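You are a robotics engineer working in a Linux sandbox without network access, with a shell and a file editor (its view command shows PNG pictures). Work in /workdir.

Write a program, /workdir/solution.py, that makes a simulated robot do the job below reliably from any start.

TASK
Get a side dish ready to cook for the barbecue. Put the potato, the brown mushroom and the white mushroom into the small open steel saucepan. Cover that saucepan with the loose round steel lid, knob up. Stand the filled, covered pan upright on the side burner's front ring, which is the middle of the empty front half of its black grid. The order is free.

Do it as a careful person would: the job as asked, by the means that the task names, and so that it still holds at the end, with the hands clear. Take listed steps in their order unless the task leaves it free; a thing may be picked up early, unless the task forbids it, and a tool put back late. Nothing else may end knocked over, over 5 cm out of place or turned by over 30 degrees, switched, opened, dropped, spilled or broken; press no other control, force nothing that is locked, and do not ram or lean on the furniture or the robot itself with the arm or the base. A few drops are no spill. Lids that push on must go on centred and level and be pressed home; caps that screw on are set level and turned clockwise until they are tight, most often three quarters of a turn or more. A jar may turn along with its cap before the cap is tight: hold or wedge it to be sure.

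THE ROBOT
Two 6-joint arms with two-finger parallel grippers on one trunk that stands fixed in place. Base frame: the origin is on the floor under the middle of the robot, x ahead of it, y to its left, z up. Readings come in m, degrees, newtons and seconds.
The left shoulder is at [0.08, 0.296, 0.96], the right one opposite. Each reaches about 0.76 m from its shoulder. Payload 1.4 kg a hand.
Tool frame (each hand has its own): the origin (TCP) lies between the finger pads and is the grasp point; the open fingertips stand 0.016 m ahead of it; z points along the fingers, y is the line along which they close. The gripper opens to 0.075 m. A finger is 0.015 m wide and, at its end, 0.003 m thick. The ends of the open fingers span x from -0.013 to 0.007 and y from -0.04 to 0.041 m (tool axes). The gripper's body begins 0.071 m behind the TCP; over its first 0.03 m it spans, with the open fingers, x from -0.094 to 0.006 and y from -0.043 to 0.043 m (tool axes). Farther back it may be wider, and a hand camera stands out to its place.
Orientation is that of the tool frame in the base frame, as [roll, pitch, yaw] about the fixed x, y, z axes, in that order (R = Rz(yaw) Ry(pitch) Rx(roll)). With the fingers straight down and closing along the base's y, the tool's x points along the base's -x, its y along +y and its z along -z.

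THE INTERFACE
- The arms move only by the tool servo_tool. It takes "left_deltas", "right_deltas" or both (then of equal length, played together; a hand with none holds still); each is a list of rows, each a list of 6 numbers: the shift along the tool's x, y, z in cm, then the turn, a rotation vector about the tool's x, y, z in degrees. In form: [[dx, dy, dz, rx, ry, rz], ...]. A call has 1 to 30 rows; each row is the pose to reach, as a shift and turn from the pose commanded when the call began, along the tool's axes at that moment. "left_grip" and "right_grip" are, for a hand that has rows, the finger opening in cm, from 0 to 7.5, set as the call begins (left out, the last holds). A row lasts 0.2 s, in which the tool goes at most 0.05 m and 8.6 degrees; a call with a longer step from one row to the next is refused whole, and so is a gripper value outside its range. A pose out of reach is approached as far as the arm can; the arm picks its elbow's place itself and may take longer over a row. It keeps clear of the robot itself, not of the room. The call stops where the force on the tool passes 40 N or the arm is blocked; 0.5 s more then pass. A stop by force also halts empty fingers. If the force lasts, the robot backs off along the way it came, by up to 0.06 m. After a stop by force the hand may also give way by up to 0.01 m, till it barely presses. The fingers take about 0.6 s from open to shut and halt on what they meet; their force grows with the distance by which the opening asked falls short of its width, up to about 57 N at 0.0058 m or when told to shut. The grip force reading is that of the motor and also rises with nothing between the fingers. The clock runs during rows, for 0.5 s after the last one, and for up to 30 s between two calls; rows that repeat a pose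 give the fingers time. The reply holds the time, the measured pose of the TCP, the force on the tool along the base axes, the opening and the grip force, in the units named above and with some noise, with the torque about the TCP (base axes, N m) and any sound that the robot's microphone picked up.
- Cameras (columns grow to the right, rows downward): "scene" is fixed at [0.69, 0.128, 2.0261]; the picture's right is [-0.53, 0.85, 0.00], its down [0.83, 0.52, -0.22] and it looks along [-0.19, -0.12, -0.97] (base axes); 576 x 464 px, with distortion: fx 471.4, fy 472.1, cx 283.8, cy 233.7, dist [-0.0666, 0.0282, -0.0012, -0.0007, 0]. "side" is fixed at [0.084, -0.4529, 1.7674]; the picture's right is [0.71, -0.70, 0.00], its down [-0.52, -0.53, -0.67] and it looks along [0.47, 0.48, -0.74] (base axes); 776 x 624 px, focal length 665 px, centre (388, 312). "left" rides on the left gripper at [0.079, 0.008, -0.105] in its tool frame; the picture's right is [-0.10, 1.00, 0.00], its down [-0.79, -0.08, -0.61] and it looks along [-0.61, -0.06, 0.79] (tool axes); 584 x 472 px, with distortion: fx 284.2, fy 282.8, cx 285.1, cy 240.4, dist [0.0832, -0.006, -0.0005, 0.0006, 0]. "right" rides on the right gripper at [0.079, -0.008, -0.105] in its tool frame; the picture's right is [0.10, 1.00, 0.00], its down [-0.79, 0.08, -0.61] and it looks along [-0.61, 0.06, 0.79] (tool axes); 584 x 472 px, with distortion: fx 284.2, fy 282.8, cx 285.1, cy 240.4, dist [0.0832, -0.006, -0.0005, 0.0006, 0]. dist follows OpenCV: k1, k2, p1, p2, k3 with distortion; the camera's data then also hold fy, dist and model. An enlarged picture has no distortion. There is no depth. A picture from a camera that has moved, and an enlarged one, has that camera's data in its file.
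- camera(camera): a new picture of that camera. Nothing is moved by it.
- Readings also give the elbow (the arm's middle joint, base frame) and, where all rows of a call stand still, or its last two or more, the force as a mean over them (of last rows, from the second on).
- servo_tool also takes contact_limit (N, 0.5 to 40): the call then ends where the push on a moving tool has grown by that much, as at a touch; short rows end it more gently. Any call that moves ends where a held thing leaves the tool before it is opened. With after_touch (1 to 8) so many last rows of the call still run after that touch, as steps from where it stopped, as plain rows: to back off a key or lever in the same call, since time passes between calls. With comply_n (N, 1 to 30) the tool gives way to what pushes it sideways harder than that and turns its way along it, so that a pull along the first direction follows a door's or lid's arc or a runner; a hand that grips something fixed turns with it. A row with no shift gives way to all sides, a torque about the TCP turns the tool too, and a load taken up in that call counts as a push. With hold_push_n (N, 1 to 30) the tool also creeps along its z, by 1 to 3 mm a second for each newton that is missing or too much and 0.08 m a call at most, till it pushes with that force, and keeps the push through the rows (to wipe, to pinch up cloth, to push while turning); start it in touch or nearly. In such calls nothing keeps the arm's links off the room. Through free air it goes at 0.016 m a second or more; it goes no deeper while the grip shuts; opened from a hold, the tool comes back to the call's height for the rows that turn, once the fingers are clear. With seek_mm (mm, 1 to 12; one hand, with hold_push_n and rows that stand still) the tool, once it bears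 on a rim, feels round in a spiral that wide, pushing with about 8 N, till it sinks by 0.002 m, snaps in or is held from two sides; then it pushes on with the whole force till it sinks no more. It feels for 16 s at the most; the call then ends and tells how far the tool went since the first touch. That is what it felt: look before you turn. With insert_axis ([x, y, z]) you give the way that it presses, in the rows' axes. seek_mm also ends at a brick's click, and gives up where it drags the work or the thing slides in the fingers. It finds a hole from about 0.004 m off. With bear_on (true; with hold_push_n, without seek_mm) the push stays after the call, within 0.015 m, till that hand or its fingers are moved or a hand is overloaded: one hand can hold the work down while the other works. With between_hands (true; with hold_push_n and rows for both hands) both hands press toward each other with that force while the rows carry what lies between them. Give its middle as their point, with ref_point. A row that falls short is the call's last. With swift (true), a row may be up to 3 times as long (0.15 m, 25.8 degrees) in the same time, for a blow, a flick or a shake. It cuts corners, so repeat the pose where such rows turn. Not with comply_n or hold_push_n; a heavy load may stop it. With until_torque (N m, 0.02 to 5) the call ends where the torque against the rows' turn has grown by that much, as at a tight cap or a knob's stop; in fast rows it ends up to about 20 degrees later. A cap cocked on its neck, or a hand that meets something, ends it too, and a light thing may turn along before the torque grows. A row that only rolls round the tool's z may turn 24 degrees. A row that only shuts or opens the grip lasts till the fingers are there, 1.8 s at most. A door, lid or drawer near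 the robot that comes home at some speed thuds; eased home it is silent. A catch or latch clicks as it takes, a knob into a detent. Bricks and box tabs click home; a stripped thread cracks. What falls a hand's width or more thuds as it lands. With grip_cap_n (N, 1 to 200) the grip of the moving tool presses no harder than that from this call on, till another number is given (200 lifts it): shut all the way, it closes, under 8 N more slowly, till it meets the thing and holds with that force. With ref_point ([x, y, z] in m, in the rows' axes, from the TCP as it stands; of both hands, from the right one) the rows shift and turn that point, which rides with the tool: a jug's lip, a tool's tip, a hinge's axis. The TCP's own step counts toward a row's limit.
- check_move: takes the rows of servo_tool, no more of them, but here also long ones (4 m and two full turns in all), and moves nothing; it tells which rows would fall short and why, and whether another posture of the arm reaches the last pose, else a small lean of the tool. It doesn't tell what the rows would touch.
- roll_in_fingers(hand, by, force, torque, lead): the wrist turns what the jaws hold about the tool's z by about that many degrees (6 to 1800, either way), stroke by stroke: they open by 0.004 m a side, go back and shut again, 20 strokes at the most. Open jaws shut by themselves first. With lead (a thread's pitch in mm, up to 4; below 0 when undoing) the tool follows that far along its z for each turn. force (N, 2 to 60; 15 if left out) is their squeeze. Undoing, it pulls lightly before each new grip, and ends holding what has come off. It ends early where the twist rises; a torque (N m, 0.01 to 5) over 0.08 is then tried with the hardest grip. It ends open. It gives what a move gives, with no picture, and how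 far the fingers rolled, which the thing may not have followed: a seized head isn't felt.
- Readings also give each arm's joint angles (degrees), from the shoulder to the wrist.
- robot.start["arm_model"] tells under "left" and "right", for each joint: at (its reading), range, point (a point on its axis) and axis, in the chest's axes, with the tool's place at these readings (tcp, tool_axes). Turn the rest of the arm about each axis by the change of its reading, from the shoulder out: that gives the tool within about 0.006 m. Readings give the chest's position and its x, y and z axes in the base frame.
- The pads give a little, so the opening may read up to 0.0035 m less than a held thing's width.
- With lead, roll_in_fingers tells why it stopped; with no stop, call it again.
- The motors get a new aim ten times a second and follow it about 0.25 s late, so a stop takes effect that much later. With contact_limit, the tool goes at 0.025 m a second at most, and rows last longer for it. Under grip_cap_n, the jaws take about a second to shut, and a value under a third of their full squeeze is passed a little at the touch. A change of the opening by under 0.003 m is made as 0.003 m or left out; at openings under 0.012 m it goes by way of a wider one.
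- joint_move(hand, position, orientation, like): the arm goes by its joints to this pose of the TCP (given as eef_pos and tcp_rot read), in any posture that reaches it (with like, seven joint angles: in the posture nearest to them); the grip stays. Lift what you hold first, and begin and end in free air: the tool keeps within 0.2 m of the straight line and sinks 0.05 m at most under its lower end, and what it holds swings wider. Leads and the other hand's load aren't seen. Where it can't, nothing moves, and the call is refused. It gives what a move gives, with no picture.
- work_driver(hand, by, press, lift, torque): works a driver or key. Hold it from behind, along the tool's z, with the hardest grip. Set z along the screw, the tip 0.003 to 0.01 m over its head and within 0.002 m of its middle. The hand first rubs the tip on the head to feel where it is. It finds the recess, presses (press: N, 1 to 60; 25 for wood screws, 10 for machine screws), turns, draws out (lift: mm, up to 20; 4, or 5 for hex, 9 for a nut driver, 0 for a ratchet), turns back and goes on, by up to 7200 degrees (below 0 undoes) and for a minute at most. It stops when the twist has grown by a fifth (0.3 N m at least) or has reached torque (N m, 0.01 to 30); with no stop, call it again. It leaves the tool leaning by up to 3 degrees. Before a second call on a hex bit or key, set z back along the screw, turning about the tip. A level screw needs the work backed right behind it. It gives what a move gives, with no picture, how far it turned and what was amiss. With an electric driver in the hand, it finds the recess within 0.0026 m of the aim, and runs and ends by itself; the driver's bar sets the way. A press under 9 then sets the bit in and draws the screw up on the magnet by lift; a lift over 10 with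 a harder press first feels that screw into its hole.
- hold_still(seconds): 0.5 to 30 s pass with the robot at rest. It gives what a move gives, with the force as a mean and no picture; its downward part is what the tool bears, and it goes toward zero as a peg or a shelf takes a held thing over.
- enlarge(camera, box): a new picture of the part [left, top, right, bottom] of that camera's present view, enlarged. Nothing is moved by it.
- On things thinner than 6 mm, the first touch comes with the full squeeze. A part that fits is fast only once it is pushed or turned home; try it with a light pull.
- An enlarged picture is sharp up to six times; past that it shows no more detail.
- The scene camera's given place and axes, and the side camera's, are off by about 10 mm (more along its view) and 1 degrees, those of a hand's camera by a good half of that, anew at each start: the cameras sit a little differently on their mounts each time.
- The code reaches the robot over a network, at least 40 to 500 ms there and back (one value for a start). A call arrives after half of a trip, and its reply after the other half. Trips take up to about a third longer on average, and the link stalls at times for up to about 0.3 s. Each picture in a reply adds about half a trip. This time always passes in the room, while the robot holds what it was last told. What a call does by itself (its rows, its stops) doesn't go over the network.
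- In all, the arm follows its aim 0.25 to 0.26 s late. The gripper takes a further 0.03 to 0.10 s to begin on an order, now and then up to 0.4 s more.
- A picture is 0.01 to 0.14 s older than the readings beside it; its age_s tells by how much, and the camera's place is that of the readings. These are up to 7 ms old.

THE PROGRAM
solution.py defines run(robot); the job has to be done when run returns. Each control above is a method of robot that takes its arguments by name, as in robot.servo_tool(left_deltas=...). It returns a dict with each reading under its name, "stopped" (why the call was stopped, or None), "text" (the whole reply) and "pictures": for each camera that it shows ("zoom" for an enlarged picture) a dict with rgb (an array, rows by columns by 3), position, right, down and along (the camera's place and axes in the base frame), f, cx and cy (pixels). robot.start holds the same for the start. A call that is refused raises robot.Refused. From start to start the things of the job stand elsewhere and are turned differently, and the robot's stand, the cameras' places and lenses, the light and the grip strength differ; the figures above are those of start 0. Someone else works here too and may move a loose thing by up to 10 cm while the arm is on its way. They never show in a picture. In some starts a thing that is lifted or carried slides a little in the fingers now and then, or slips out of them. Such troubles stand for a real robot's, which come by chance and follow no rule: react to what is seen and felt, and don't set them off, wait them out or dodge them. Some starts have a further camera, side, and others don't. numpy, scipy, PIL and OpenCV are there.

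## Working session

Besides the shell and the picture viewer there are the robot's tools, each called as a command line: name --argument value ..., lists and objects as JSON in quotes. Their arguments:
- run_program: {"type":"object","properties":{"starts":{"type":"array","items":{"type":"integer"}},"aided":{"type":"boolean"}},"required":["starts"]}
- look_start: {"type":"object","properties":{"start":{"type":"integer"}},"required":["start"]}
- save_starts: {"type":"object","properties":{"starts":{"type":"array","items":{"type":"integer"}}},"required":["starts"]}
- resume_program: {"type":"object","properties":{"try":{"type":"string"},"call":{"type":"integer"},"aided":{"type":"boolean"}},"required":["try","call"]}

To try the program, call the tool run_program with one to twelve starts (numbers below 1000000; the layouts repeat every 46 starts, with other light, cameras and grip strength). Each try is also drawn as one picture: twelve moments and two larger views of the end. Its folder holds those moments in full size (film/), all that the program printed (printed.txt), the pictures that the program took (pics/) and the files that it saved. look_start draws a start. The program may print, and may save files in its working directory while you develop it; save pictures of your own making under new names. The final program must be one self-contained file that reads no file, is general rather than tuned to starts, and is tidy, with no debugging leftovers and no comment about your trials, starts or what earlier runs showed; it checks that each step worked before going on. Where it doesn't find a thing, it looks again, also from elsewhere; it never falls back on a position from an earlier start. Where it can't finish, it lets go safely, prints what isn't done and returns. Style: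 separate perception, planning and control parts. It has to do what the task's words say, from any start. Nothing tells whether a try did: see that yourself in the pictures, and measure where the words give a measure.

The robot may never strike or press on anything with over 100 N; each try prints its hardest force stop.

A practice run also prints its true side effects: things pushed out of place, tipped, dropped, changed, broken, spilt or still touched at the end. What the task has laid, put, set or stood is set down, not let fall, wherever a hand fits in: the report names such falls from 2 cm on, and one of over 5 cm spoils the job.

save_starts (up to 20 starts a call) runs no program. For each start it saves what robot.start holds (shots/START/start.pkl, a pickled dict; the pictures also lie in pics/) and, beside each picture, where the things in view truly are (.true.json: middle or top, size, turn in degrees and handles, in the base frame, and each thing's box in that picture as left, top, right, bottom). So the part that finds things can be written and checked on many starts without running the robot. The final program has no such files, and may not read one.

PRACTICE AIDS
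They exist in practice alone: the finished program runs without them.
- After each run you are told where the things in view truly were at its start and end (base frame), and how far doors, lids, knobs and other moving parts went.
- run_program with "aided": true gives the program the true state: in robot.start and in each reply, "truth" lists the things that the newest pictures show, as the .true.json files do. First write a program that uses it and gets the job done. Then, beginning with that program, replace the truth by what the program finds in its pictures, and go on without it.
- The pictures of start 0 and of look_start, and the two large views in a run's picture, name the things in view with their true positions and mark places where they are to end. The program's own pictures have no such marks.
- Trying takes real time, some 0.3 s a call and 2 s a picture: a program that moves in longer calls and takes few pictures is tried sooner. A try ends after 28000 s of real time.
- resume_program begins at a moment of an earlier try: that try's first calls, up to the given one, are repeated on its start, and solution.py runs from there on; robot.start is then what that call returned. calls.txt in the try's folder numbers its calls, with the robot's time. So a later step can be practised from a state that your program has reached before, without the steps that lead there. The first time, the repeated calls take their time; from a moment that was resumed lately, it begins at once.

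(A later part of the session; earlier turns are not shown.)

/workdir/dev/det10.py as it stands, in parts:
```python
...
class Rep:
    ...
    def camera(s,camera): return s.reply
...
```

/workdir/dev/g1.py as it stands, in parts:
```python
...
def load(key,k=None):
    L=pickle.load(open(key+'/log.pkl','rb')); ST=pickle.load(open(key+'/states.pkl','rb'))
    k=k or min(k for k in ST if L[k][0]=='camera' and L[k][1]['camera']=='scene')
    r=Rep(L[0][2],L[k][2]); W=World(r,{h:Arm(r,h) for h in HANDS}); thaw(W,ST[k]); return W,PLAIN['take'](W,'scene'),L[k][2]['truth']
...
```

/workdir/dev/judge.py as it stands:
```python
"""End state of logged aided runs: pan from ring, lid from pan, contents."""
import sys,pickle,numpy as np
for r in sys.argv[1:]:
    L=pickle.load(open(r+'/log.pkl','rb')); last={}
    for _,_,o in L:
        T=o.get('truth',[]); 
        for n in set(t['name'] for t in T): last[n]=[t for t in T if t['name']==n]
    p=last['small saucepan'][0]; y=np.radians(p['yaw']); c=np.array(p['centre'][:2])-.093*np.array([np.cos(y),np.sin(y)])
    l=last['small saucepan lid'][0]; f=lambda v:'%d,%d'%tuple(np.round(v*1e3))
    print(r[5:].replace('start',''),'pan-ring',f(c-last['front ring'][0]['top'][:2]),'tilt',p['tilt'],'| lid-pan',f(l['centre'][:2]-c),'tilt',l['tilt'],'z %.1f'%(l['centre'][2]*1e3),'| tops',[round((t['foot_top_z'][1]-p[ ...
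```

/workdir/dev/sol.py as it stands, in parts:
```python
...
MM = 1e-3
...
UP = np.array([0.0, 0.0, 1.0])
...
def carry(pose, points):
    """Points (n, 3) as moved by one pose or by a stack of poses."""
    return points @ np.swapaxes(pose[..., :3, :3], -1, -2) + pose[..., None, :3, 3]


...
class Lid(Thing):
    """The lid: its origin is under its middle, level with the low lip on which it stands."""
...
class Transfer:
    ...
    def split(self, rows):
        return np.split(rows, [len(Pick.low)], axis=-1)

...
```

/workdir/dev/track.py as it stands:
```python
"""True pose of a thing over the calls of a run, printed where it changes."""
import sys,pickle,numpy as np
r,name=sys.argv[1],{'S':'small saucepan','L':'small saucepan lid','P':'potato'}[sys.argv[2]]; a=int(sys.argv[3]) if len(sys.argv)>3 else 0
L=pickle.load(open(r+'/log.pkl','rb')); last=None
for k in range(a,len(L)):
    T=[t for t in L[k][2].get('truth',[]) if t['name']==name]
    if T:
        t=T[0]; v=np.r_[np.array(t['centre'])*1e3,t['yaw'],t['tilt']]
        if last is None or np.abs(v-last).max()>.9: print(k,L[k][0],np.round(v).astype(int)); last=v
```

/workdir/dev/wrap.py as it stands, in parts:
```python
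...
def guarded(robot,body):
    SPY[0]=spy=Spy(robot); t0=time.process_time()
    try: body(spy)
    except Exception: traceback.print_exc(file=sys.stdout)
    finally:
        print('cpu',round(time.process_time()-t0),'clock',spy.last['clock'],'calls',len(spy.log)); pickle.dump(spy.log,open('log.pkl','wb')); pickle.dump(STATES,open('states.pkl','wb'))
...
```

```bash
cd /workdir && cat dev/t_lid.py; cat dev/pl7.py; cat dev/wrap.py; cat dev/carries.py; sed -n 1,191p src/a_geometry.py
```

```text
import sys; sys.path.insert(0,'/workdir/dev')
from wrap import *
def body(robot):
    L=pickle.load(open('/workdir/runs/070_start6/log.pkl','rb'))
    robot.servo_tool(right_deltas=[[.2,0,.3,0,0,0],[.4,0,.6,0,0,0],[.4,0,.6,0,0,0]]); k=dict(L[195][1]); o=robot.servo_tool(**k); print('grip',o['right_gripper_width'],o['right_grip_force'])
    for cam,h in(('side',.07),):
        if cam in L[0][2]['pictures']: robot.start=L[0][2]; snap(robot,'knob',cam,np.array([.68,-.33,.955]),h)
    snap(robot,'knob','scene',np.array([.68,-.33,.955]),.08)
    o=robot.servo_tool(**L[197][1]); print(o['right_gripper_width'],o['right_grip_force'],o['right_eef_pos'],[t['centre'] for t in robot.camera(camera='scene')['truth'] if 'lid' in t['name']])
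def run(robot):
    robot.start['pictures']=pickle.load(open('/workdir/runs/070_start6/log.pkl','rb'))[0][2]['pictures']; guarded(robot,body)
from pl4 import *
def one(s):
    W=true_world(s); pan=W['saucepan']; lid=W['lid']
    for n in ('potato','brown mushroom','white mushroom'): W.stow(W[n].at(shift(*pan.position+.03*UP)))
    Pan.weight=7.8; out=[]
    for h in (-195,-180,-165,-150,-105,-90,-75,-60):
        W.things['saucepan']=pan; W.put(lid,spread(1,1,1,1))
        t=Transfer(W,'left','saucepan',OnRing); t.low[8]=t.high[8]=h*DEG; ks,row=plan(t); a,b=t.split(row)
        if ks>12: out.append('%d S%.0f'%(h,ks)); continue
        W.things['saucepan']=pan.at(t.place.goals(b[None])[0])
        W.put(lid.resting(.62,-.33),spread(1,1,1,1))
        kr,kp,a2,b2,t=go(W,'right','lid',ForOtherHand); g=t.place.goals(b2[None])[0]; W.put(lid.at(g),spread(1,1,1,1))
        kl,kp,a3,b3,t=go(W,'left','lid',OnPan)
        grasp,off=t.pick.poses(a3[None]); grip=inverse(grasp[0])@g
        w1=plan_way('left',forward('left',Worker.LOOKOUT),off[0],.05,W.standing())[0]
        w2=plan_way('left',lifted('left',grasp[0],.005,.035),t.place.poses(b3[None],grip)[1][0],.03,W.standing('lid'),lid,grip)[0]
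        out.append('%d S%.1f(%d) R%.1f@%d,%d L%.1f w%.0f,%.0f'%(h,ks,a[2]/DEG,kr,g[0,3]/MM,g[1,3]/MM,kl,w1,w2))
    return '%d ring %s\n   '%(s,(W['side burner'].ring[:2]/MM).round())+'\n   '.join(out)
if __name__=='__main__':
    import multiprocessing as mp
    for o in mp.Pool(2).imap(one,map(int,sys.argv[1:])): print(o,flush=True)
"""Logging wrapper for development runs: details go to dbg.txt, fit overlays to look_NNN.jpg."""
import sys,pickle,traceback,time; sys.path.insert(0,'/workdir/dev')
import sol
from util import *
DBG=[None]
def dbg(*a):
    if DBG[0] is None: DBG[0]=open('dbg.txt','w')
    print(len(SPY[0].log)-1,*a,file=DBG[0],flush=True)
def say(*a): dbg(*a); print(len(SPY[0].log)-1,*a)
class Spy:
    def __init__(s,robot): s.r=robot; s.start=robot.start; s.Refused=robot.Refused; s.log=[('start',{},robot.start)]; s.truth={}; s.last=dict(robot.start); s.keep(robot.start)
    def keep(s,o):
        if o.get('truth'): s.truth=o['truth']
    def __getattr__(s,name):
        def call(**k):
            o=getattr(s.r,name)(**k); s.log.append((name,k,o)); s.last.update(o); s.keep(o)
            if o.get('stopped'): say('STOP',o['stopped'][:110])
            if name=='servo_tool' and 'out of reach' in o['text']: say('REACH',o['text'][o['text'].find('out of reach')-20:][:150])
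            for key in o:
                if 'sound' in key or 'heard' in key: say('SOUND',key,o[key])
            return o
        return call
OVER=[True]; SPY=[None]; LAST=[None]; STATES={}
_search=sol.OutlineFit.search
def search(self,*a,**k):
    r=_search(self,*a,**k); LAST[0]=(self,r,overlay(self,r) if OVER[0] else None); return r
sol.OutlineFit.search=search
def overlay(f,r):
    im=(255*(f.picture.rgb[...,::-1]/255.)**.8).astype(np.uint8).copy(); im[f.picture.hidden>0]=(im[f.picture.hidden>0]*.7+[50,0,0]).astype(np.uint8)
    im=dots(f.picture,f.linearise(f.mean)[0],col=(0,0,255),im=im)
    return dots(f.picture,f.linearise(r.parameters)[0],im=im)
def patch(cls,name):
    def deco(f):
        old=getattr(cls,name); setattr(cls,name,lambda *a,**k:f(old,*a,**k))
    return deco
SH={'side burner':'G','saucepan':'S','lid':'L','potato':'P','brown mushroom':'B','white mushroom':'W'}
ints=lambda v:','.join('%d'%x for x in np.round(v))
COUNT={}
@patch(sol.World,'match')
def _(old,self,picture,camera,names,*a,**k):
    ref=lambda:self.arms[camera].pose if camera!='scene' else self.eye(camera)
    before={n:inverse(ref())@self[n].pose for n in names}; R=ref()[:3,:3]
    out=old(self,picture,camera,names,*a,**k); f,r,im=LAST[0]; n=len(SPY[0].log)-1; COUNT[n]=COUNT.get(n,-1)+1
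    if im is not None: cv2.imwrite('look_%03d%s.jpg'%(n,' abcdefghijklmnop'[COUNT[n]].strip()),im if camera=='scene' else im[::-1,::-1])
    dbg('  look',camera[0],' '.join('%s%d/%d(%s)'%(SH[m],s*100,c,ints(R@((inverse(ref())@self[m].pose)[:3,3]-before[m][:3,3])/MM)) for m,s,c in zip(names,r.support,r.seen) if c>5),'WEAK '+''.join(SH[n] for n in out if not out[n]) if not all(out.values()) else '')
    return out
@patch(sol.World,'take')
def _(old,self,*a,**k):
    p=old(self,*a,**k); STATES[len(SPY[0].log)-1]=freeze(self); return p
def freeze(W):
    return dict(things={n:t.pose for n,t in W.things.items()},tumbled=[n for n,t in W.things.items() if isinstance(t,TumbledMushroom)],riders=dict(W.riders),cov=W.belief.covariance.copy(),scene=W.scene.pose,mounts=dict(W.mounts),last=dict(W.last_joints),
                arms={h:{k:v for k,v in vars(a).items() if k!='robot'} for h,a in W.arms.items()})
BASE=make_things(); BALLS={n:t.tumbled() for n,t in BASE.items()}
def thaw(W,S):
    for n,p in S['things'].items():
        if n in S.get('tumbled',[]): W.things[n]=BALLS[n].at(p)
        else: W.things[n]=BASE[n].at(p)
    W.riders=dict(S['riders']); W.things['saucepan'].lid=W.things['lid'].at(W.riders['lid']) if 'lid' in W.riders else None
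    W.belief.covariance=S['cov'].copy(); W.scene.pose=S['scene']; W.mounts=dict(S['mounts']); W.last_joints=dict(S['last'])
    for h,a in W.arms.items(): vars(a).update(S['arms'][h])
def truth_line(W):
    T=SPY[0].truth; out=[]
    if not T: return ''
    pan=[t for t in T if t['name']=='small saucepan']
    if not pan: return ''
    y=pan[0]['yaw']*DEG; c=np.array(pan[0]['centre'])-.093*np.array([np.cos(y),np.sin(y),0]); c[2]=pan[0]['foot_top_z'][0]
    for t in T:
        if t['name'] in('potato','mushroom','small saucepan lid'): out.append('%s %s top%d t%d'%({'potato':'P','mushroom':'M'}.get(t['name'],'L'),ints((t['centre']-c)/MM),round((t['foot_top_z'][1]-c[2])/MM),t['tilt']))
        if t['name']=='front ring': out.append('ring %s'%ints((t['top']-c)/MM))
    return 'pan %s y%d | '%(ints(c/MM),pan[0]['yaw'])+' | '.join(out)
@patch(sol.Job,'survey')
def _(old,self):
    old(self); W=self.world; pan=W['saucepan']
    dbg('SURVEY est  pan %s y%d | '%(ints(pan.position/MM),heading(pan.pose)/DEG)+' | '.join('%s %s'%(SH[n],ints((W[n].position-pan.position)/MM)) for n in W.things if n not in('saucepan','side burner') and n not in W.unknown()),'| ring',ints((W['side burner'].ring-pan.position)/MM))
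    dbg('SURVEY true',truth_line(W))
@patch(sol.Worker,'recover')
def _(old,self):
    dbg('RECOVER'); old(self)
@patch(sol,'fit_place')
def _(old,pic,thing,*a,**k):
    out=old(pic,thing,*a,**k); dbg('   cand',SH[thing.name],'%.2f'%out[0],ints(out[1].position/MM),'y%d'%(heading(out[1].pose)/DEG)); return out
@patch(sol.Job,'best_transfer')
def _(old,self,*a):
    cost,row,t=out=old(self,*a); say('PLAN',t.pick.hand[0],SH[t.pick.name],type(t.place).__name__,'%.0f'%cost); dbg('  row',ints(row[:3]/DEG),ints(row[3:5]/MM),row[5:].round(3)); return out
@patch(sol.Worker,'slide')
def _(old,self,f,row): say('SLIDE',ints(row/DEG),'%.1f'%f.cost(row[None])[0]); old(self,f,row)
@patch(sol.Worker,'let_go')
def _(old,self,level):
    t=self.world[self.arm.load]; dbg('LETGO',SH[t.name],'fall %.0f'%((t.position[2]-level)/MM)); old(self,level)
sol.print=lambda *a:say(*a)
@patch(sol,'replan')
def _(old,f,row):
    out=old(f,row); dbg('  replan %.1f'%out[0]); return out
@patch(sol,'plan_way')
def _(old,*a,**k):
    out=old(*a,**k); dbg('  way %.1f'%out[0]); return out
@patch(sol.Arm,'set_fingers')
def _(old,self,*a,**k):
    old(self,*a,**k); dbg('  fingers',a,'->',self.opening)
@patch(sol.Arm,'settle')
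def _(old,self,pose,*a,**k):
    e0=change_between(self.pose,pose); old(self,pose,*a,**k); dbg('  settle',ints(e0/U6),'->',ints(change_between(self.pose,pose)/U6))
def guarded(robot,body):
    SPY[0]=spy=Spy(robot); t0=time.process_time()
    try: body(spy)
    except Exception: traceback.print_exc(file=sys.stdout)
    finally:
        print('cpu',round(time.process_time()-t0),'clock',spy.last['clock'],'calls',len(spy.log)); pickle.dump(spy.log,open('log.pkl','wb')); pickle.dump(STATES,open('states.pkl','wb'))
def snap(spy,name,cam,point,half=.16):
    pic=Picture.from_reply(spy.start['pictures'][cam]); u=pic.project(np.array([point]))[0]; h=half*pic.focal[0]/norm(point-pic.pose[:3,3])
    box=[int(max(0,u[0]-h)),int(max(0,u[1]-h)),int(min(pic.size[0],u[0]+h)),int(min(pic.size[1],u[1]+h))]
    cv2.imwrite('snap_%03d_%s.jpg'%(len(spy.log),name),spy.enlarge(camera=cam,box=box)['pictures']['zoom']['rgb'][...,::-1])
def resumed(robot,run,call):
    """A job in the state that an earlier run had at its last look up to that call."""
    L=pickle.load(open('/workdir/runs/%s/log.pkl'%run,'rb')); ST=pickle.load(open('/workdir/runs/%s/states.pkl'%run,'rb'))
    robot.start=L[0][2]; job=Job(robot); thaw(job.world,ST[max(k for k in ST if k<=call)])
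    for w in job.workers.values(): w.awake=w.at_rest=True
    for a in job.world.arms.values():
        a.note(robot.hold_still(seconds=.5))
    return job
def true_of(robot,name):
    return np.array([t['centre'] for t in robot.truth if t['name']==name][0])
import sys,pickle,glob,re; sys.path.insert(0,'/workdir/dev')
from sol import *
def rot(o,h): return Rotation.from_euler('xyz',o[h+'_tcp_rot'],degrees=True).as_matrix()
for r in sys.argv[1:]:
    try: L=pickle.load(open(r+'/log.pkl','rb')); D=open(r+'/dbg.txt').read().split('\n')
    except Exception: continue
    ST=pickle.load(open(r+'/states.pkl','rb'))
    for i,l in enumerate(D):
        if 'OnRing' in l and 'PLAN' in l:
            c=int(l.split()[0]); h={'l':'left','r':'right'}[l.split()[2]]; row=D[i+1].split()[2]
            g=[k for k in range(c,len(L)) if L[k][0]=='servo_tool' and L[k][1].get(h+'_grip')==0]
            if not g: continue
            g=g[0]; m=[k for k in range(g+1,len(L)) if L[k][0]=='servo_tool'][0]
            T=lambda k:[t for t in L[k][2].get('truth',[]) if t['name']=='small saucepan']
            if not T(g) or not T(m): continue
            a,b=T(g)[0],T(m)[0]
            dR=rot(L[m][2],h)@rot(L[g][2],h).T; dy=np.degrees(np.arctan2(dR[1,0],dR[0,0]))
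            k=min(k for k in ST if k>m); A=ST[k]['arms'][h]; tool=inverse(A['grip'])
            later=[T(k)[0]['tilt'] for k in range(m,min(m+14,len(L))) if T(k)]
            print(r[5:].replace('start',''),h[0],row,'w%.1f>%.1f f%.0f'%(L[g][2][h+'_gripper_width']*1e3,L[m][2][h+'_gripper_width']*1e3,L[m][2][h+'_grip_force']),'turn %.0f slipyaw %.0f'%(dy,(b['yaw']-a['yaw']-dy+180)%360-180),'tilt',later[0],max(later),'foot',round(b['foot_top_z'][0]*1e3-948),'tcp',np.round(tool[:3,3]*1e3).astype(int),'y',tool[:3,1].round(2),'off',np.round(A['offsets']/DEG).astype(int))
"""Fill a saucepan with a potato and two mushrooms, cover it, and stand it on the side burner.

The file has five parts: geometry, shapes, perception, planning and control; the job is at the end.
Lengths are in metres, angles in radians, and a pose is a 4 x 4 matrix in the robot's base frame.
"""
import contextlib
import copy
import functools
import itertools

import cv2
import numpy as np
from scipy.spatial.transform import Rotation

MM = 1e-3
DEG = np.pi / 180
UP = np.array([0.0, 0.0, 1.0])
HANDS = ("left", "right")


class Trouble(Exception):
    """A step could not be done."""


class Contact(Trouble):
    """An arm has met something."""


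# ----------------------------------------------------------------------------------------------
# Geometry and kinematics
# ----------------------------------------------------------------------------------------------

def norm(vectors):
    return np.sqrt(np.einsum("...k,...k->...", vectors, vectors))


def unit(vectors):
    return vectors / (norm(vectors)[..., None] + 1e-12)


def wrap(angle):
    return (angle + np.pi) % (2 * np.pi) - np.pi


def resampled(rows, stops):
    """Rows at fractional indices."""
    return np.column_stack([np.interp(stops, np.arange(len(rows)), column) for column in rows.T])


def shift(x, y, z):
    """Pose(s) that only translate."""
    offsets = np.stack(np.broadcast_arrays(x, y, z), axis=-1)
    pose = np.zeros(offsets.shape[:-1] + (4, 4)) + np.eye(4)
    pose[..., :3, 3] = offsets
    return pose


def turn(axis, angle):
    """Pose(s) that only rotate about "x", "y" or "z"."""
    i, j = {"x": (1, 2), "y": (2, 0), "z": (0, 1)}[axis]
    pose = np.zeros(np.shape(angle) + (4, 4)) + np.eye(4)
    pose[..., i, i] = pose[..., j, j] = np.cos(angle)
    pose[..., j, i] = np.sin(angle)
    pose[..., i, j] = -np.sin(angle)
    return pose


def inverse(pose):
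    return np.linalg.inv(pose)


def carry(pose, points):
    """Points (n, 3) as moved by one pose or by a stack of poses."""
    return points @ np.swapaxes(pose[..., :3, :3], -1, -2) + pose[..., None, :3, 3]


def nudged(pose, change):
    """The pose shifted by change[:3] and turned about its own origin by change[3:], in base axes."""
    result = pose.copy()
    result[:3, 3] += change[:3]
    result[:3, :3] = Rotation.from_rotvec(change[3:]).as_matrix() @ pose[:3, :3]
    return result


def slipped(grip, change):
    """A thing's pose in a hand, turned about the point between the fingers and shifted."""
    return nudged(np.eye(4), change) @ grip


def spread(across, height, tip, spin):
    """Standard deviations of a pose, given in millimetres and degrees."""
    return np.array([across * MM, across * MM, height * MM, tip * DEG, tip * DEG, spin * DEG])


def change_between(start, end):
    """The change with which nudged() leads from start to end."""
    rotation = Rotation.from_matrix(end[:3, :3] @ start[:3, :3].T).as_rotvec()
    return np.concatenate([end[:3, 3] - start[:3, 3], rotation])


def gap_between(start, end):
    """How far two poses are apart; a turn counts by what it moves at a hand's length."""
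    change = change_between(start, end)
    return max(norm(change[:3]), 0.1 * norm(change[3:]))


def between(start, end, fractions):
    """Poses on the straight way from start to end, for one pair or for stacks; fractions is the first axis."""
    rotation = Rotation.from_matrix(end[..., :3, :3] @ np.swapaxes(start[..., :3, :3], -1, -2)).as_rotvec()
    poses = []
    for fraction in fractions:
        pose = start + fraction * (end - start)
        pose[..., :3, :3] = Rotation.from_rotvec(fraction * rotation).as_matrix() @ start[..., :3, :3]
        poses.append(pose)
    return np.array(poses)


def raised(pose, height):
    return shift(0, 0, height) @ pose


def heading(pose):
    return np.arctan2(pose[..., 1, 0], pose[..., 0, 0])


def lean(pose):
    return np.arccos(np.clip(pose[..., 2, 2], -1, 1))


def tool_turn(yaw, tilt, roll):
    """The fingers point down and forward along yaw, tilted from the vertical and rolled about their axis."""
    return turn("z", yaw) @ turn("y", np.pi - tilt) @ turn("z", roll)


ARM_BASE = {"left": np.array([0.06, 0.3, 0.96]), "right": np.array([0.06, -0.3, 0.96])}
SHOULDER_OFFSET, UPPER_ARM, WRIST_LINK = 0.02, 0.264, 0.074
FOREARM = np.array([-0.06, 0.0, 0.245])
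WRIST_TO_TCP = np.array([0.044, 0.0, 0.1662])
JOINT_LOW = np.array([-140, -60, 14, -88, -88, -118]) * DEG
JOINT_HIGH = np.array([140, 118, 175, 88, 88, 118]) * DEG
JOINT_AXES = np.array([[0, 0, 1], [0, 1, 0], [0, 1, 0], [0, 1, 0], [-1, 0, 0], [0, 0, 1]])
JOINT_STIFFNESS = np.array([80, 80, 80, 10, 10, 10])


def nearest_hand(point):
    return min(HANDS, key=lambda hand: norm(point - ARM_BASE[hand]))


def link_frames(hand, joints):
    """The frame after each of the six joints, and the tool's frame."""
    q = np.moveaxis(joints, -1, 0)
    steps = [shift(*ARM_BASE[hand]) @ turn("z", q[0]), shift(SHOULDER_OFFSET, 0, 0) @ turn("y", q[1]),
             shift(0, 0, UPPER_ARM) @ turn("y", q[2]), shift(*FOREARM) @ turn("y", q[3]),
             shift(0, 0, WRIST_LINK) @ turn("x", -q[4]), turn("z", q[5]), shift(*WRIST_TO_TCP)]
    frames = steps[:1]
    for step in steps[1:]:
        frames.append(frames[-1] @ step)
    return frames


def forward(hand, joints):
    return link_frames(hand, joints)[-1]


def solve_joints(hand, pose, least_bend=12 * DEG):
    """Elbow-up joint angles for tool pose(s), and the room (m) that is left to the arm's limits."""
    wrist = pose[..., :3, 3] - pose[..., :3, :3] @ WRIST_TO_TCP - ARM_BASE[hand]
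    azimuth = np.arctan2(wrist[..., 1], wrist[..., 0])
    local = turn("z", -azimuth) @ pose
    pitch = (np.arctan2(local[..., 0, 2], local[..., 2, 2]) + 0.5 * np.pi) % (2 * np.pi) - 0.5 * np.pi
    out = norm(wrist[..., :2]) - SHOULDER_OFFSET - WRIST_LINK * np.sin(pitch)
    height = wrist[..., 2] - WRIST_LINK * np.cos(pitch)
    span, forearm = np.hypot(out, height), norm(FOREARM)
    bend = np.arccos(np.clip((span ** 2 - UPPER_ARM ** 2 - forearm ** 2) / (2 * UPPER_ARM * forearm), -1, 1))
    bend = np.maximum(bend, least_bend)
    shoulder = np.arctan2(out, height) - np.arctan2(forearm * np.sin(bend), UPPER_ARM + forearm * np.cos(bend))
    elbow = bend - np.arctan2(FOREARM[0], FOREARM[2])
    joints = np.stack([azimuth, shoulder, elbow, pitch - shoulder - elbow,
                       np.arcsin(np.clip(local[..., 1, 2], -1, 1)),
                       np.arctan2(local[..., 1, 0], local[..., 1, 1])], axis=-1)
    to_limits = np.minimum(joints - JOINT_LOW, JOINT_HIGH - joints).min(axis=-1)
    return joints, np.minimum(0.12 * to_limits, UPPER_ARM + forearm - span)


def sag(hand, joints, point, weight):
    """How far each joint gives under a weight (N) that hangs at a point of the tool's frame."""
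    frames = link_frames(hand, joints)
    centre = carry(frames[-1], point[..., None, :])[..., 0, :]
    torques = [np.sum(frame[..., :3, :3] @ axis * np.cross(weight * UP, centre - frame[..., :3, 3]), axis=-1)
               for frame, axis in zip(frames, JOINT_AXES)]
    return np.stack(torques, axis=-1) / JOINT_STIFFNESS
```

```bash
cd /workdir && cat > dev/lids.py <<'EOF'
import sys,pickle,glob,re; sys.path.insert(0,'/workdir/dev')
from sol import *
for r in sys.argv[1:]:
    try: L=pickle.load(open(r+'/log.pkl','rb')); D=open(r+'/dbg.txt').read().split('\n'); ST=pickle.load(open(r+'/states.pkl','rb'))
    except Exception: continue
    for i,l in enumerate(D):
        if ' PLAN ' in l and l.split()[3]=='L' and not any('SLIDE' in x for x in D[i:i+4]):
            c=int(l.split()[0]); h={'l':'left','r':'right'}[l.split()[2]]; row=D[i+1].split()[2:4]
            g=[k for k in range(c,len(L)) if L[k][0]=='servo_tool' and L[k][1].get(h+'_grip')==0]
            if not g: continue
            g=g[0]; ks=[k for k in ST if k>g and ST[k]['arms'][h]['load']=='lid']
            if not ks: continue
            e=[k for k in range(g+1,len(L)) if L[k][0]=='servo_tool' and (L[k][1].get(h+'_grip') or 0)>0]; e=e[0] if e else len(L)
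            ks=sorted(k for k in ks if k<e)
            if not ks: continue
            kn=lambda k:np.round(carry(ST[k]['arms'][h]['grip'],Lid.KNOB_HEIGHT*UP[None])[0]/MM).astype(int)
            w=[L[k][2][h+'_gripper_width']*1e3 for k in range(g,e) if h+'_gripper_width' in L[k][2]]
            tl=[t['tilt'] for k in range(g,e) for t in L[k][2].get('truth',[]) if 'lid' in t['name']]
            print(r[5:].replace('start',''),g,h[0],l.split()[4][:6],row,kn(ks[min(1,len(ks)-1)]),kn(ks[-1]),'w %.1f>%.1f'%(w[0],w[-1]),'tilt max %.0f last %.0f'%(max(tl),tl[-1]) if tl else '')
EOF
python3 dev/lids.py runs/069_* runs/070_* runs/068_* runs/057_* runs/056_*
```

```text
069_58 198 r ForOth ['-46,53,0', '-2,4'] [-2  0  3] [-2  0  3] w 26.9>26.9 tilt max 2 last 2
069_58 243 l OnPan ['-33,54,0', '-2,4'] [-5  0  2] [-4  0  2] w 27.0>27.0 tilt max 3 last 0
069_67 217 r ForOth ['20,53,0', '-2,4'] [-4  0  3] [-4  0  3] w 26.9>26.6 tilt max 2 last 1
069_67 258 l OnPan ['-27,54,0', '-2,4'] [-5  0  3] [-4  0  1] w 27.2>27.2 tilt max 3 last 0
069_70 225 r ForOth ['9,52,0', '-2,4'] [-1  0  3] [-1  0  3] w 27.0>27.0 tilt max 7 last 0
069_70 269 l OnPan ['7,55,0', '-2,4'] [-3  0  2] [-2  2  2] w 26.9>26.9 tilt max 4 last 0
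069_8 211 r ForOth ['-3,55,0', '-3,8'] [-3  0  9] [-3  0  9] w 27.0>27.0 tilt max 1 last 0
069_8 250 l OnPan ['-13,54,0', '-2,4'] [0 0 2] [0 0 2] w 27.0>27.0 tilt max 2 last 0
070_100 225 r ForOth ['-6,57,10', '0,8'] [-1  0  7] [-1  0  7] w 27.7>27.7 tilt max 6 last 1
070_100 269 l OnPan ['0,54,0', '0,-2'] [ 0  1 -3] [ 1  3 -5] w 26.2>26.2 tilt max 4 last 0
070_111 275 r ForOth ['19,53,0', '-2,4'] [-2  0  5] [-2  0  6] w 27.2>27.2 tilt max 5 last 1
070_111 322 l OnPan ['-18,54,0', '-2,4'] [-4  0  3] [0 0 5] w 26.4>26.4 tilt max 2 last 0
070_116 227 r ForOth ['1,53,0', '-2,4'] [-2  0  5] [-3  0  5] w 26.9>26.9 tilt max 3 last 0
070_116 272 l OnPan ['-16,53,0', '-2,4'] [1 0 4] [1 0 4] w 26.9>26.5 tilt max 4 last 0
070_120 202 r ForOth ['-22,53,0', '-2,4'] [0 0 2] [0 0 2] w 26.2>26.2 tilt max 3 last 0
070_120 251 l OnPan ['-38,54,0', '-2,4'] [0 0 4] [5 0 5] w 26.2>26.2 tilt max 2 last 0
070_47 169 r OnPan ['0,53,0', '-2,4'] [-2  0  4] [-1 -1  2] w 26.6>26.6 tilt max 4 last 2
070_6 195 r ForOth ['21,54,0', '-2,4'] [-2  0  4] [-2  0  4] w 26.7>0.0 tilt max 0 last 0
070_6 221 r ForOth ['-26,54,1', '-2,4'] [-1  0  5] [-1  0  5] w 27.0>0.0 tilt max 0 last 0
070_6 246 r ForOth ['-14,53,1', '-2,4'] [-1  0  4] [-1  0  4] w 27.0>0.0 tilt max 0 last 0
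070_6 275 r ForOth ['4,53,1', '-2,4'] [-1  0  3] [-2  1  4] w 27.0>26.7 tilt max 3 last 0
070_6 321 l OnPan ['-8,54,0', '-2,4'] [1 0 4] [1 0 4] w 27.0>26.7 tilt max 3 last 0
070_77 198 r ForOth ['-39,53,0', '-2,4'] [-1  0  2] [-1  0  2] w 26.8>26.8 tilt max 2 last 0
070_77 251 l OnPan ['-35,53,0', '-2,4'] [-2  0  3] [ 5  0 -3] w 26.6>26.4 tilt max 5 last 0
070_78 165 r OnPan ['-3,53,0', '-2,4'] [1 0 2] [1 0 1] w 26.5>26.5 tilt max 2 last 2
070_79 219 r ForOth ['-5,54,0', '-2,6'] [-8  0  4] [-9  2  6] w 26.9>27.1 tilt max 4 last 0
070_79 267 l OnPan ['-5,54,0', '-2,4'] [-5  0  1] [-4  0  0] w 26.9>26.9 tilt max 3 last 0
070_80 264 r ForOth ['38,56,0', '-2,6'] [-2  0  6] [-2  0  7] w 26.8>26.8 tilt max 6 last 1
070_80 312 l OnPan ['-1,53,0', '-2,4'] [-1  0  6] [0 0 5] w 26.5>26.5 tilt max 4 last 0
070_81 219 r ForOth ['10,53,1', '-2,4'] [-2  0  4] [-2  0  3] w 26.6>26.6 tilt max 2 last 1
070_81 267 l OnPan ['-18,53,0', '-2,4'] [1 0 4] [1 0 5] w 26.4>26.4 tilt max 2 last 0
070_94 220 r ForOth ['-21,53,0', '-2,4'] [-4  0  2] [-4  0  3] w 27.0>27.0 tilt max 2 last 1
070_94 265 l OnPan ['-38,53,0', '-2,4'] [-2 -1  2] [2 0 3] w 26.4>26.4 tilt max 5 last 0
057_61 174 r OnPan ['-9,53,0', '-2,4'] [-7  0  4] [-1 -1 -3] w 26.6>26.6 tilt max 4 last 2
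057_61 174 r OnPan ['-15,54,2', '-2,4'] [-7  0  4] [-1 -1 -3] w 26.6>26.6 tilt max 4 last 2
057_62 173 r OnPan ['-16,54,0', '-2,4'] [-2  0  3] [-2  0  4] w 26.5>26.5 tilt max 1 last 1
057_63 163 r OnPan ['30,53,0', '-2,4'] [0 0 5] [0 0 4] w 26.9>26.9 tilt max 2 last 1
057_64 182 r OnPan ['29,53,0', '-2,4'] [-2  0  2] [-2  0  2] w 26.6>26.6 tilt max 3 last 1
057_66 162 r OnPan ['-3,53,0', '-2,4'] [-1  0  4] [-1  1  4] w 26.7>26.7 tilt max 2 last 1
057_67 201 r OnPan ['19,54,1', '-2,4'] [-2  0  3] [ 1  1 -1] w 26.9>26.6 tilt max 7 last 1
057_70 183 r OnPan ['-7,53,0', '-2,4'] [-1  0  4] [-1  0  4] w 26.6>26.6 tilt max 3 last 2
057_73 163 r OnPan ['32,53,0', '-2,4'] [-2  0  3] [-2 -1  2] w 27.1>27.1 tilt max 2 last 1
057_74 164 r OnPan ['46,53,0', '-2,4'] [0 0 3] [0 0 3] w 26.9>0.0 tilt max 0 last 0
057_74 189 r OnPan ['43,54,1', '-2,4'] [0 0 3] [0 0 2] w 26.2>26.2 tilt max 2 last 1
057_75 165 r OnPan ['34,54,0', '-2,4'] [0 0 4] [0 1 4] w 26.5>26.5 tilt max 2 last 2
057_76 165 r OnPan ['-3,56,3', '-2,8'] [-2  0  8] [-1 -2  7] w 26.7>26.7 tilt max 4 last 2
```

```bash
cd /workdir && python3 dev/track.py runs/070_start6 L 190 | head -60; awk '$1>=185 && $1<=283' runs/070_start6/dbg.txt | grep -v -E "replan|way |cand" | head -90; ls runs/072* runs/071*; cat runs/071*/printed.txt runs/072*/printed.txt
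```

```text
190 servo_tool [ 680 -330  939  132    0]
197 servo_tool [ 676 -319  939  129    0]
221 servo_tool [ 676 -319  940  129    0]
223 servo_tool [ 645 -142  939  142    0]
246 servo_tool [ 645 -142  940  142    0]
248 servo_tool [ 642 -143  939  145    0]
275 servo_tool [ 642 -144  940  145    0]
277 servo_tool [581 -10 983 143   1]
280 servo_tool [581 -10 974 143   2]
281 servo_tool [580 -10 972 143   2]
282 servo_tool [579 -10 972 143   2]
283 servo_tool [580  -9 981 143   3]
284 camera [579  -9 981 143   3]
286 servo_tool [580  -8 967 143   3]
287 servo_tool [579  -9 961 143   3]
289 servo_tool [579 -10 961 143   3]
292 servo_tool [579  -7 953 143   3]
293 servo_tool [578  -8 945 143   2]
296 servo_tool [577  -8 941 143   1]
299 servo_tool [578  -7 940 142   0]
300 servo_tool [578  -7 939 142   0]
321 servo_tool [578  -8 939 142   0]
323 servo_tool [ 543  337 1091  146    2]
325 enlarge [ 542  337 1091  146    2]
326 servo_tool [ 545  333 1093  145    3]
327 servo_tool [ 546  336 1098  145    3]
330 servo_tool [ 547  337 1083  145    3]
331 servo_tool [ 546  336 1076  145    2]
334 servo_tool [ 546  336 1064  145    2]
337 servo_tool [ 546  337 1060  144    2]
338 servo_tool [ 545  336 1059  144    2]
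341 servo_tool [ 545  337 1059  144    2]
342 servo_tool [ 545  338 1055  144    3]
186   settle 4,-3,-2,0,-1,0 -> 0,-1,-2,0,0,0
187   look r L86/69(-1,0,1) 
188   look s L92/74(0,0,0) 
190   settle 0,4,0,0,0,0 -> 0,0,0,0,0,0
191   look r L70/62(0,3,1) 
193   settle -2,1,-3,0,1,0 -> -1,0,0,0,0,0
194   look r L71/54(0,1,0) 
194   settle -1,1,0,0,0,0 -> -1,1,0,0,0,0
195   fingers (0, 200.0) -> 0.0267
196   look r L72/38(0,0,0) 
197 STOP stopped in row 10 (right hand): the held thing left the tool; the commanded pose is now the measured one
198 Trouble: the right arm was stopped.
198 RECOVER
199 LETGO L fall 61
200   fingers (np.float64(0.0504),) -> 0.0508
203   look s G76/123(0,0,0) S77/98(0,0,0) L3/85(0,0,0) WEAK L
203   look s G76/123(0,0,0) S77/98(-1,0,0) 
203   look s L78/86(-14,-56,1) 
204   look s G72/109(0,0,0) S74/85(1,-1,0) 
204 SURVEY est  pan 523,343,947 y-166 | L 146,-656,-27 | P 22,4,27 | B -8,42,48 | W -32,-17,49 | ring -2,6,0
204 SURVEY true pan 540,345,948 y-166 | M -33,21,25 top51 t171 | M -40,-17,50 top82 t22 | P 20,-3,30 top58 t1 | L 136,-664,-9 top11 t0 | ring -47,-12,0
204 PLAN r L ForOtherHand 1
204   row -26,54,1 -2,4 [ 0.69  0.01  0.01  0.57  0.   -5.86  0.    0.01]
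205   fingers (np.float64(0.0504),) -> 0.0508
207   look r L91/77(1,0,-1) 
208   look s L88/86(0,0,-1) 
212   settle 3,2,-1,0,-1,0 -> 0,-1,0,0,0,0
213   look r L92/67(-1,0,0) 
214   look s L86/69(0,0,0) 
216   settle 2,-4,3,0,0,0 -> -1,-1,-1,0,0,0
217   look r L80/61(0,-3,0) 
219   settle 0,-1,-2,0,0,0 -> 0,0,-1,0,0,0
220   look r L77/55(0,0,-1) 
220   settle 0,-1,-2,0,0,0 -> 0,-1,-2,0,0,0
221   fingers (0, 200.0) -> 0.027
222   look r L74/39(0,0,0) 
223 STOP stopped in row 18 (right hand): the held thing left the tool; the commanded pose is now the measured one
224 Trouble: the right arm was stopped.
224 RECOVER
225 LETGO L fall 48
226   fingers (np.float64(0.0504),) -> 0.0508
229   look s G76/123(0,0,0) S81/98(0,0,0) L13/86(0,0,0) WEAK L
229   look s G76/123(0,0,0) S81/98(-1,0,0) 
229   look s L79/86(13,-57,0) 
230   look s G72/109(0,0,0) S73/85(1,0,0) 
230 SURVEY est  pan 522,345,947 y-166 | L 113,-478,-28 | P 21,4,27 | B -9,42,48 | W -33,-16,49 | ring -3,6,0
230 SURVEY true pan 540,345,948 y-166 | M -33,21,25 top51 t171 | M -40,-17,50 top82 t22 | P 20,-3,30 top58 t1 | L 105,-487,-9 top11 t0 | ring -47,-12,0
230 PLAN r L ForOtherHand 1
230   row -14,53,1 -2,4 [ 0.24 -0.03  0.02  0.57  0.   -5.36  0.    0.11]
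231   fingers (np.float64(0.0504),) -> 0.0508
233   look r L86/79(2,4,1) 
234   look s L86/85(1,0,-1) 
236   settle 3,3,-2,0,-1,0 -> 1,1,0,0,0,0
237   look r L89/68(-1,0,0) 
238   look s L87/71(0,0,0) 
241   settle 2,-2,0,0,1,0 -> -1,-1,-1,0,0,0
242   look r L78/61(0,-3,0) 
243   settle 1,-1,0,0,0,1 -> 1,-1,0,0,0,1
244   look r L75/53(0,0,0) 
245   settle 2,-1,-1,0,0,1 -> -1,0,-1,0,0,0
246   fingers (0, 200.0) -> 0.027
247   look r L75/39(0,0,0) 
248 STOP stopped in row 8 (right hand): the held thing left the tool; the commanded pose is now the measured one
249 Trouble: the right arm was stopped.
249 RECOVER
250 LETGO L fall 77
251   fingers (np.float64(0.0504),) -> 0.0499
254   look s G76/123(0,0,0) S81/98(0,0,0) L5/85(0,0,0) WEAK L
254   look s G76/123(0,0,0) S81/98(-1,0,0) 
254   look s L79/86(0,-32,0) 
255   look s G72/109(0,0,0) S74/85(1,0,0) 
255 SURVEY est  pan 522,346,947 y-166 | L 110,-479,-28 | P 20,4,27 | B -10,42,48 | W -35,-16,49 | ring -3,6,0
255 SURVEY true pan 540,345,948 y-166 | M -33,21,25 top51 t171 | M -40,-17,50 top82 t22 | P 20,-3,30 top58 t1 | L 102,-488,-9 top11 t0 | ring -47,-12,0
255 PLAN r L ForOtherHand 1
255   row 4,53,1 -2,4 [ 0.4  -0.03  0.    0.57  0.    0.44  0.    0.01]
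256   fingers (np.float64(0.0504),) -> 0.0499
258   look r L86/79(1,2,0) 
259   look s L88/86(0,0,-1) 
262   settle 2,3,-3,0,0,0 -> 0,0,0,0,0,0
263   look r L92/67(-1,1,0) 
264   look s L93/69(0,0,0) 
268   settle 2,-2,1,0,0,0 -> -2,-1,-2,0,0,0
269   look r L83/61(0,-2,0) 
273   settle 2,1,2,0,0,0 -> -1,-2,1,0,0,0
274   look r L76/53(0,2,-1) 
274   settle -1,0,0,0,0,0 -> -1,0,0,0,0,0
275   fingers (0, 200.0) -> 0.027
276   look r L74/39(0,0,0) 
278   look r L62/37(0,0,0) 
279   look s G71/107(0,0,0) S78/87(0,0,0) 
runs/071_start6:
calls.txt
dbg.txt
film
film.png
log.pkl
pics
printed.txt
snap_002_knob.jpg
snap_003_knob.jpg
solution.py
states.pkl

runs/072_start6:
calls.txt
film
film.png
log.pkl
pics
printed.txt
snap_003_knob.jpg
snap_004_knob.jpg
solution.py
states.pkl
grip 0.027 26.5
4 STOP stopped in row 9 (right hand): the held thing left the tool; the commanded pose is now the measured one
0.0 19.8 [0.6777, -0.2711, 1.0144] [[0.677, -0.325, 0.939]]
cpu 0 clock 438.0 calls 6
grip 0.0267 55.3
0.0267 54.7 [0.5729, 0.0031, 0.992] [[0.577, -0.004, 0.969]]
cpu 0 clock 441.2 calls 7
```

```bash
cd /workdir && cat > dev/t_lid.py <<'EOF'
import sys; sys.path.insert(0,'/workdir/dev')
from wrap import *
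def body(robot):
    L=pickle.load(open('/workdir/runs/070_start6/log.pkl','rb'))
    o=robot.servo_tool(**L[195][1]); print('grip',o['right_gripper_width'],o['right_grip_force'])
    def show(o):
        t=[t for t in robot.camera(camera='right')['truth'] if 'lid' in t['name']]
        R=Rotation.from_euler('xyz',o['right_tcp_rot'],degrees=True).as_matrix()
        print(o['right_gripper_width'],o['right_grip_force'],t and (((np.array(t[0]['centre'])-o['right_eef_pos'])*1e3).round(1),t[0]['centre'][2],t[0]['tilt']))
        return R
    R=show(o)
    for k in range(4):
        d=R.T@[0,0,.8]; o=robot.servo_tool(right_deltas=[[*(d*f),0,0,0] for f in (.3,.7,1)]); R=show(o)
    for k in range(4):
        d=R.T@[-1,4,0]; o=robot.servo_tool(right_deltas=[[*(d*f),0,0,0] for f in (.3,.7,1)]); R=show(o)
def run(robot):
    guarded(robot,body)
EOF
cp dev/t_lid.py solution.py
```

```text
(no output)
```

resume_program --try "070_start6" --call 194 --aided true

```text
start 6: the program ran to its end; ended at 446 s after 18 calls; force stops 0; side effects: saucepan lid is still touched; picture: runs/073_start6/film.png
truly, at the start (base frame, m): mushroom middle [0.453, 0.082, 0.942], turned -45.0 degrees; small saucepan middle [0.406, -0.049, 0.986], turned -167.0 degrees; mushroom middle [0.531, 0.1, 0.942], turned -45.0 degrees; potato middle [0.612, -0.161, 0.946], turned -120.0 degrees; small saucepan lid middle [0.68, -0.33, 0.939], turned 132.0 degrees; front ring top [0.493, 0.333, 0.948], turned -77.0 degrees; side burner igniter button middle [0.319, 0.318, 0.828], slid to -0.0 (shut 0.0, open 0.005); front ring knob middle [0.292, 0.375, 0.761], turned to 0.0 degrees (shut 0.0, open 180.0); rear ring knob middle [0.32, 0.254, 0.766], turned to 0.0 degrees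 (shut 0.0, open 180.0); pan support middle [0.661, 0.382, 0.911], turned -77.0 degrees
truly, at the end (base frame, m): mushroom middle [0.507, 0.366, 0.973], turned 13.0 degrees; small saucepan middle [0.45, 0.323, 1.014], turned -166.0 degrees; mushroom middle [0.5, 0.328, 0.998], turned -34.0 degrees; potato middle [0.56, 0.342, 0.978], turned -132.0 degrees; small saucepan lid middle [0.636, -0.173, 0.941], turned 131.0 degrees; front ring top [0.493, 0.333, 0.948], turned -77.0 degrees; pan support middle [0.661, 0.382, 0.911], turned -77.0 degrees
truly, parts that move: side burner igniter button slides from 0 (shut) to 5 (open) mm: -0 at the start, -0 to -0 on the way, -0 at the end; front ring knob turns from 0 (shut) to 180 (open) degrees: 0 at the start, 0 to 0 on the way, 0 at the end; rear ring knob turns from 0 (shut) to 180 (open) degrees: 0 at the start, 0 to 0 on the way, 0 at the end
grip 0.0267 55.3
0.0267 55.3 (array([  3.6,  -0.9, -22.9]), 0.94, 0)
0.0267 55.0 (array([  3.4,  -0.2, -24. ]), 0.94, 1)
0.0267 55.2 (array([  3.3,  -0.6, -23.4]), 0.942, 2)
0.0267 54.8 (array([  3.1,  -0.8, -24.1]), 0.947, 2)
0.0267 54.8 (array([  2.7,  -0.7, -23.6]), 0.957, 2)
0.0267 54.7 (array([  2.8,  -1.1, -25.3]), 0.943, 1)
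0.0267 54.7 (array([  3.6,  -1.8, -25.3]), 0.941, 1)
0.0267 55.2 (array([  2.8,  -2.5, -25.3]), 0.941, 1)
0.0267 54.9 (array([  3.9,  -3.1, -25.3]), 0.941, 1)
cpu 0 clock 445.3 calls 19
```

```bash
cd /workdir && awk '$1>=321' runs/070_start6/dbg.txt | grep -v -E "replan|way |cand"; python3 dev/track.py runs/070_start6 L 335;  python3 dev/track.py runs/070_start6 S 200 | tail -5; echo; awk '$1>=269' runs/070_start100/dbg.txt | grep -v -E "replan|way |cand"; python3 dev/track.py runs/070_start100 L 269; python3 dev/track.py runs/070_start100 S 200 | tail -5; python3 dev/judge.py runs/069_* runs/070_*
```

```text
321   fingers (0, 200.0) -> 0.027
322   look l L73/41(0,0,0) 
324   look l L63/41(0,1,0) 
325   look s G73/90(0,0,0) S78/30(0,0,0) L53/51(0,0,0) WEAK L
325   look s G74/89(0,0,0) S77/36(0,0,0) 
325   look s L97/48(0,0,0) WEAK L
325   look s L86/47(-7,5,1) 
327   settle -1,2,5,1,-1,0 -> -2,0,1,0,0,0
328   look l L55/40(1,-1,-1) 
329   look s G71/90(0,0,0) S78/49(0,0,0) L89/52(0,1,1) 
331   settle -2,0,-5,0,1,0 -> -1,0,1,0,0,0
332   look l S40/7(1,-1,1) L68/39(0,-1,-1) 
333   look s G72/92(0,0,0) S79/24(0,0,0) L88/50(1,1,1) 
334   settle -1,-1,0,0,0,0 -> -1,-1,0,0,0,0
335   look l S3/6(0,0,0) L72/39(-1,0,0) 
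336   look s G72/91(0,0,0) S79/21(0,0,0) L90/51(1,-1,1) 
338   settle 0,1,-2,0,1,0 -> 0,0,-1,0,0,0
339   look l L77/39(-1,0,0) 
340   look s G72/91(0,0,0) S79/21(0,0,0) L91/50(1,0,1) 
341   settle 0,1,-2,0,0,0 -> 0,0,-2,0,0,0
341 LETGO L fall 2
342   fingers (np.float64(0.0464),) -> 0.0467
346   look s G75/122(0,0,0) S72/34(0,0,0) L79/85(1,-1,0) 
347   look s G73/106(0,0,0) S85/21(0,0,0) L80/85(-1,1,0) 
347 SURVEY est  pan 525,346,948 y-166 | L 0,-1,86 | P 19,4,27 | B -11,43,48 | W -36,-16,49 | ring -4,5,0
347 SURVEY true pan 540,345,948 y-166 | M -33,21,25 top51 t171 | M -40,-17,50 top82 t22 | P 20,-3,30 top58 t1 | L 5,-7,107 top131 t3 | ring -47,-12,0
347 Done: the filled and covered saucepan stands on the front ring.
335 camera [ 546  336 1064  145    2]
337 servo_tool [ 546  337 1060  144    2]
338 servo_tool [ 545  336 1059  144    2]
341 servo_tool [ 545  337 1059  144    2]
342 servo_tool [ 545  338 1055  144    3]
200 servo_tool [ 450  323 1014 -166    0]

269   fingers (0, 200.0) -> 0.0262
270   look l L67/38(1,1,1) 
273   look l S81/46(0,0,0) L49/38(0,0,0) WEAK L
273   look l S82/47(-4,7,5) 
273   look l L51/38(0,0,0) WEAK L
273   look l L49/38(-1,0,0) 
274   look s G82/79(0,0,0) S54/36(0,0,0) L63/31(0,0,0) WEAK S
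274   look s G83/79(0,0,0) L62/31(-1,1,0) 
274   look s S62/31(0,0,0) WEAK S
274   look s S54/36(-1,0,0) 
277   settle -2,2,8,0,-1,0 -> 0,0,-2,0,0,0
278   look l S84/46(0,0,0) L42/36(0,0,0) WEAK L
278   look l S84/45(0,0,1) 
278   look l L60/34(-2,-1,0) 
279   look s G82/76(0,0,0) S67/55(0,1,0) L88/29(-4,5,1) 
282   settle 3,-2,-13,0,1,0 -> 0,-1,0,0,0,0
283   look l S76/39(0,0,0) L51/36(0,0,0) WEAK L
283   look l S79/40(-3,2,0) 
283   look l L59/38(0,0,0) WEAK L
283   look l L52/36(1,0,0) 
284   look s G82/79(0,0,0) S75/45(0,1,0) L94/32(-1,4,0) 
287   settle 1,-2,3,0,0,0 -> -1,1,1,0,0,0
288   look l S84/24(0,0,0) L48/38(0,0,0) WEAK L
288   look l S85/25(0,0,0) 
288   look l L58/36(0,0,0) WEAK L
288   look l L46/38(0,0,0) 
289   look s G82/81(0,0,0) S78/29(0,0,0) L96/29(0,1,0) 
292   settle -1,2,-5,0,0,0 -> -1,1,0,0,0,0
293   look l S81/9(1,0,0) L56/37(1,-1,0) 
294   look s G83/81(0,0,0) S72/29(0,0,0) L96/30(0,-2,0) 
296   settle -1,3,0,0,0,0 -> -1,1,0,0,0,0
296 LETGO L fall 0
297   fingers (np.float64(0.0464),) -> 0.0464
301   look s G87/121(0,0,0) S81/40(1,-1,0) L77/85(-1,-2,0) 
302   look s G86/117(0,0,0) S81/29(1,0,0) L83/86(0,0,0) 
302 SURVEY est  pan 552,264,948 y-88 | L -1,-2,86 | P -6,20,29 | B -8,-34,52 | W 36,-2,48 | ring 4,2,0
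302 SURVEY true pan 561,269,948 y-90 | M -4,-40,24 top64 t45 | M 36,-5,24 top64 t53 | P -5,23,30 top57 t0 | L -2,-10,107 top131 t3 | ring 2,-7,0
302 Done: the filled and covered saucepan stands on the front ring.
269 servo_tool [587 -30 939  -9   0]
271 servo_tool [ 402  -24 1177  -41    1]
272 servo_tool [ 541  259 1087    6    1]
275 servo_tool [ 540  263 1088    6    1]
276 servo_tool [ 540  265 1095    6    1]
277 servo_tool [ 539  265 1098    6    1]
280 servo_tool [ 549  264 1090    6    4]
281 servo_tool [ 550  265 1083    6    4]
282 servo_tool [ 552  265 1077    6    4]
285 servo_tool [ 555  262 1061    6    1]
286 servo_tool [ 557  261 1062    6    1]
287 servo_tool [ 557  260 1062    6    1]
290 servo_tool [ 559  258 1062    5    1]
291 servo_tool [ 559  257 1058    5    1]
292 servo_tool [ 559  257 1058    4    1]
295 servo_tool [ 559  258 1058    4    1]
296 servo_tool [ 559  259 1058    4    1]
297 servo_tool [ 559  259 1055    4    3]
200 servo_tool [ 560  176 1014  -91    0]
266 servo_tool [ 561  176 1014  -90    0]
069_58 pan-ring 2,5 tilt 0 | lid-pan -1,-3 tilt 0 z 1054.0 | tops [57, 61, 56]
069_67 pan-ring 3,1 tilt 0 | lid-pan -6,3 tilt 1 z 1054.0 | tops [57, 58, 62]
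069_70 pan-ring 0,10 tilt 0 | lid-pan -2,-3 tilt 0 z 1054.0 | tops [57, 70, 62]
069_8 pan-ring 4,0 tilt 0 | lid-pan 0,-3 tilt 0 z 1054.0 | tops [57, 58, 56]
070_100 pan-ring -2,7 tilt 0 | lid-pan -2,-10 tilt 3 z 1055.0 | tops [57, 64, 64]
070_111 pan-ring 0,3 tilt 0 | lid-pan -1,-3 tilt 0 z 1054.0 | tops [57, 61, 60]
070_116 pan-ring 0,3 tilt 0 | lid-pan 2,-3 tilt 0 z 1054.0 | tops [57, 61, 59]
070_120 pan-ring -3,-4 tilt 0 | lid-pan -5,-2 tilt 0 z 1054.0 | tops [57, 64, 60]
070_47 pan-ring 4,-2 tilt 0 | lid-pan -4,2 tilt 0 z 1054.0 | tops [57, 60, 66]
070_6 pan-ring 47,12 tilt 0 | lid-pan 5,-7 tilt 3 z 1055.0 | tops [58, 51, 82]
070_77 pan-ring 5,1 tilt 0 | lid-pan -5,-2 tilt 0 z 1054.0 | tops [57, 61, 64]
070_78 pan-ring 2,-1 tilt 0 | lid-pan -1,0 tilt 0 z 1054.0 | tops [57, 62, 66]
070_79 pan-ring -4,11 tilt 0 | lid-pan 2,-2 tilt 0 z 1054.0 | tops [57, 61, 65]
070_80 pan-ring 4,6 tilt 0 | lid-pan -1,-2 tilt 0 z 1054.0 | tops [57, 79, 61]
070_81 pan-ring 6,6 tilt 0 | lid-pan -3,1 tilt 0 z 1054.0 | tops [57, 57, 60]
070_94 pan-ring 6,-1 tilt 0 | lid-pan -2,1 tilt 0 z 1054.0 | tops [57, 59, 60]
```

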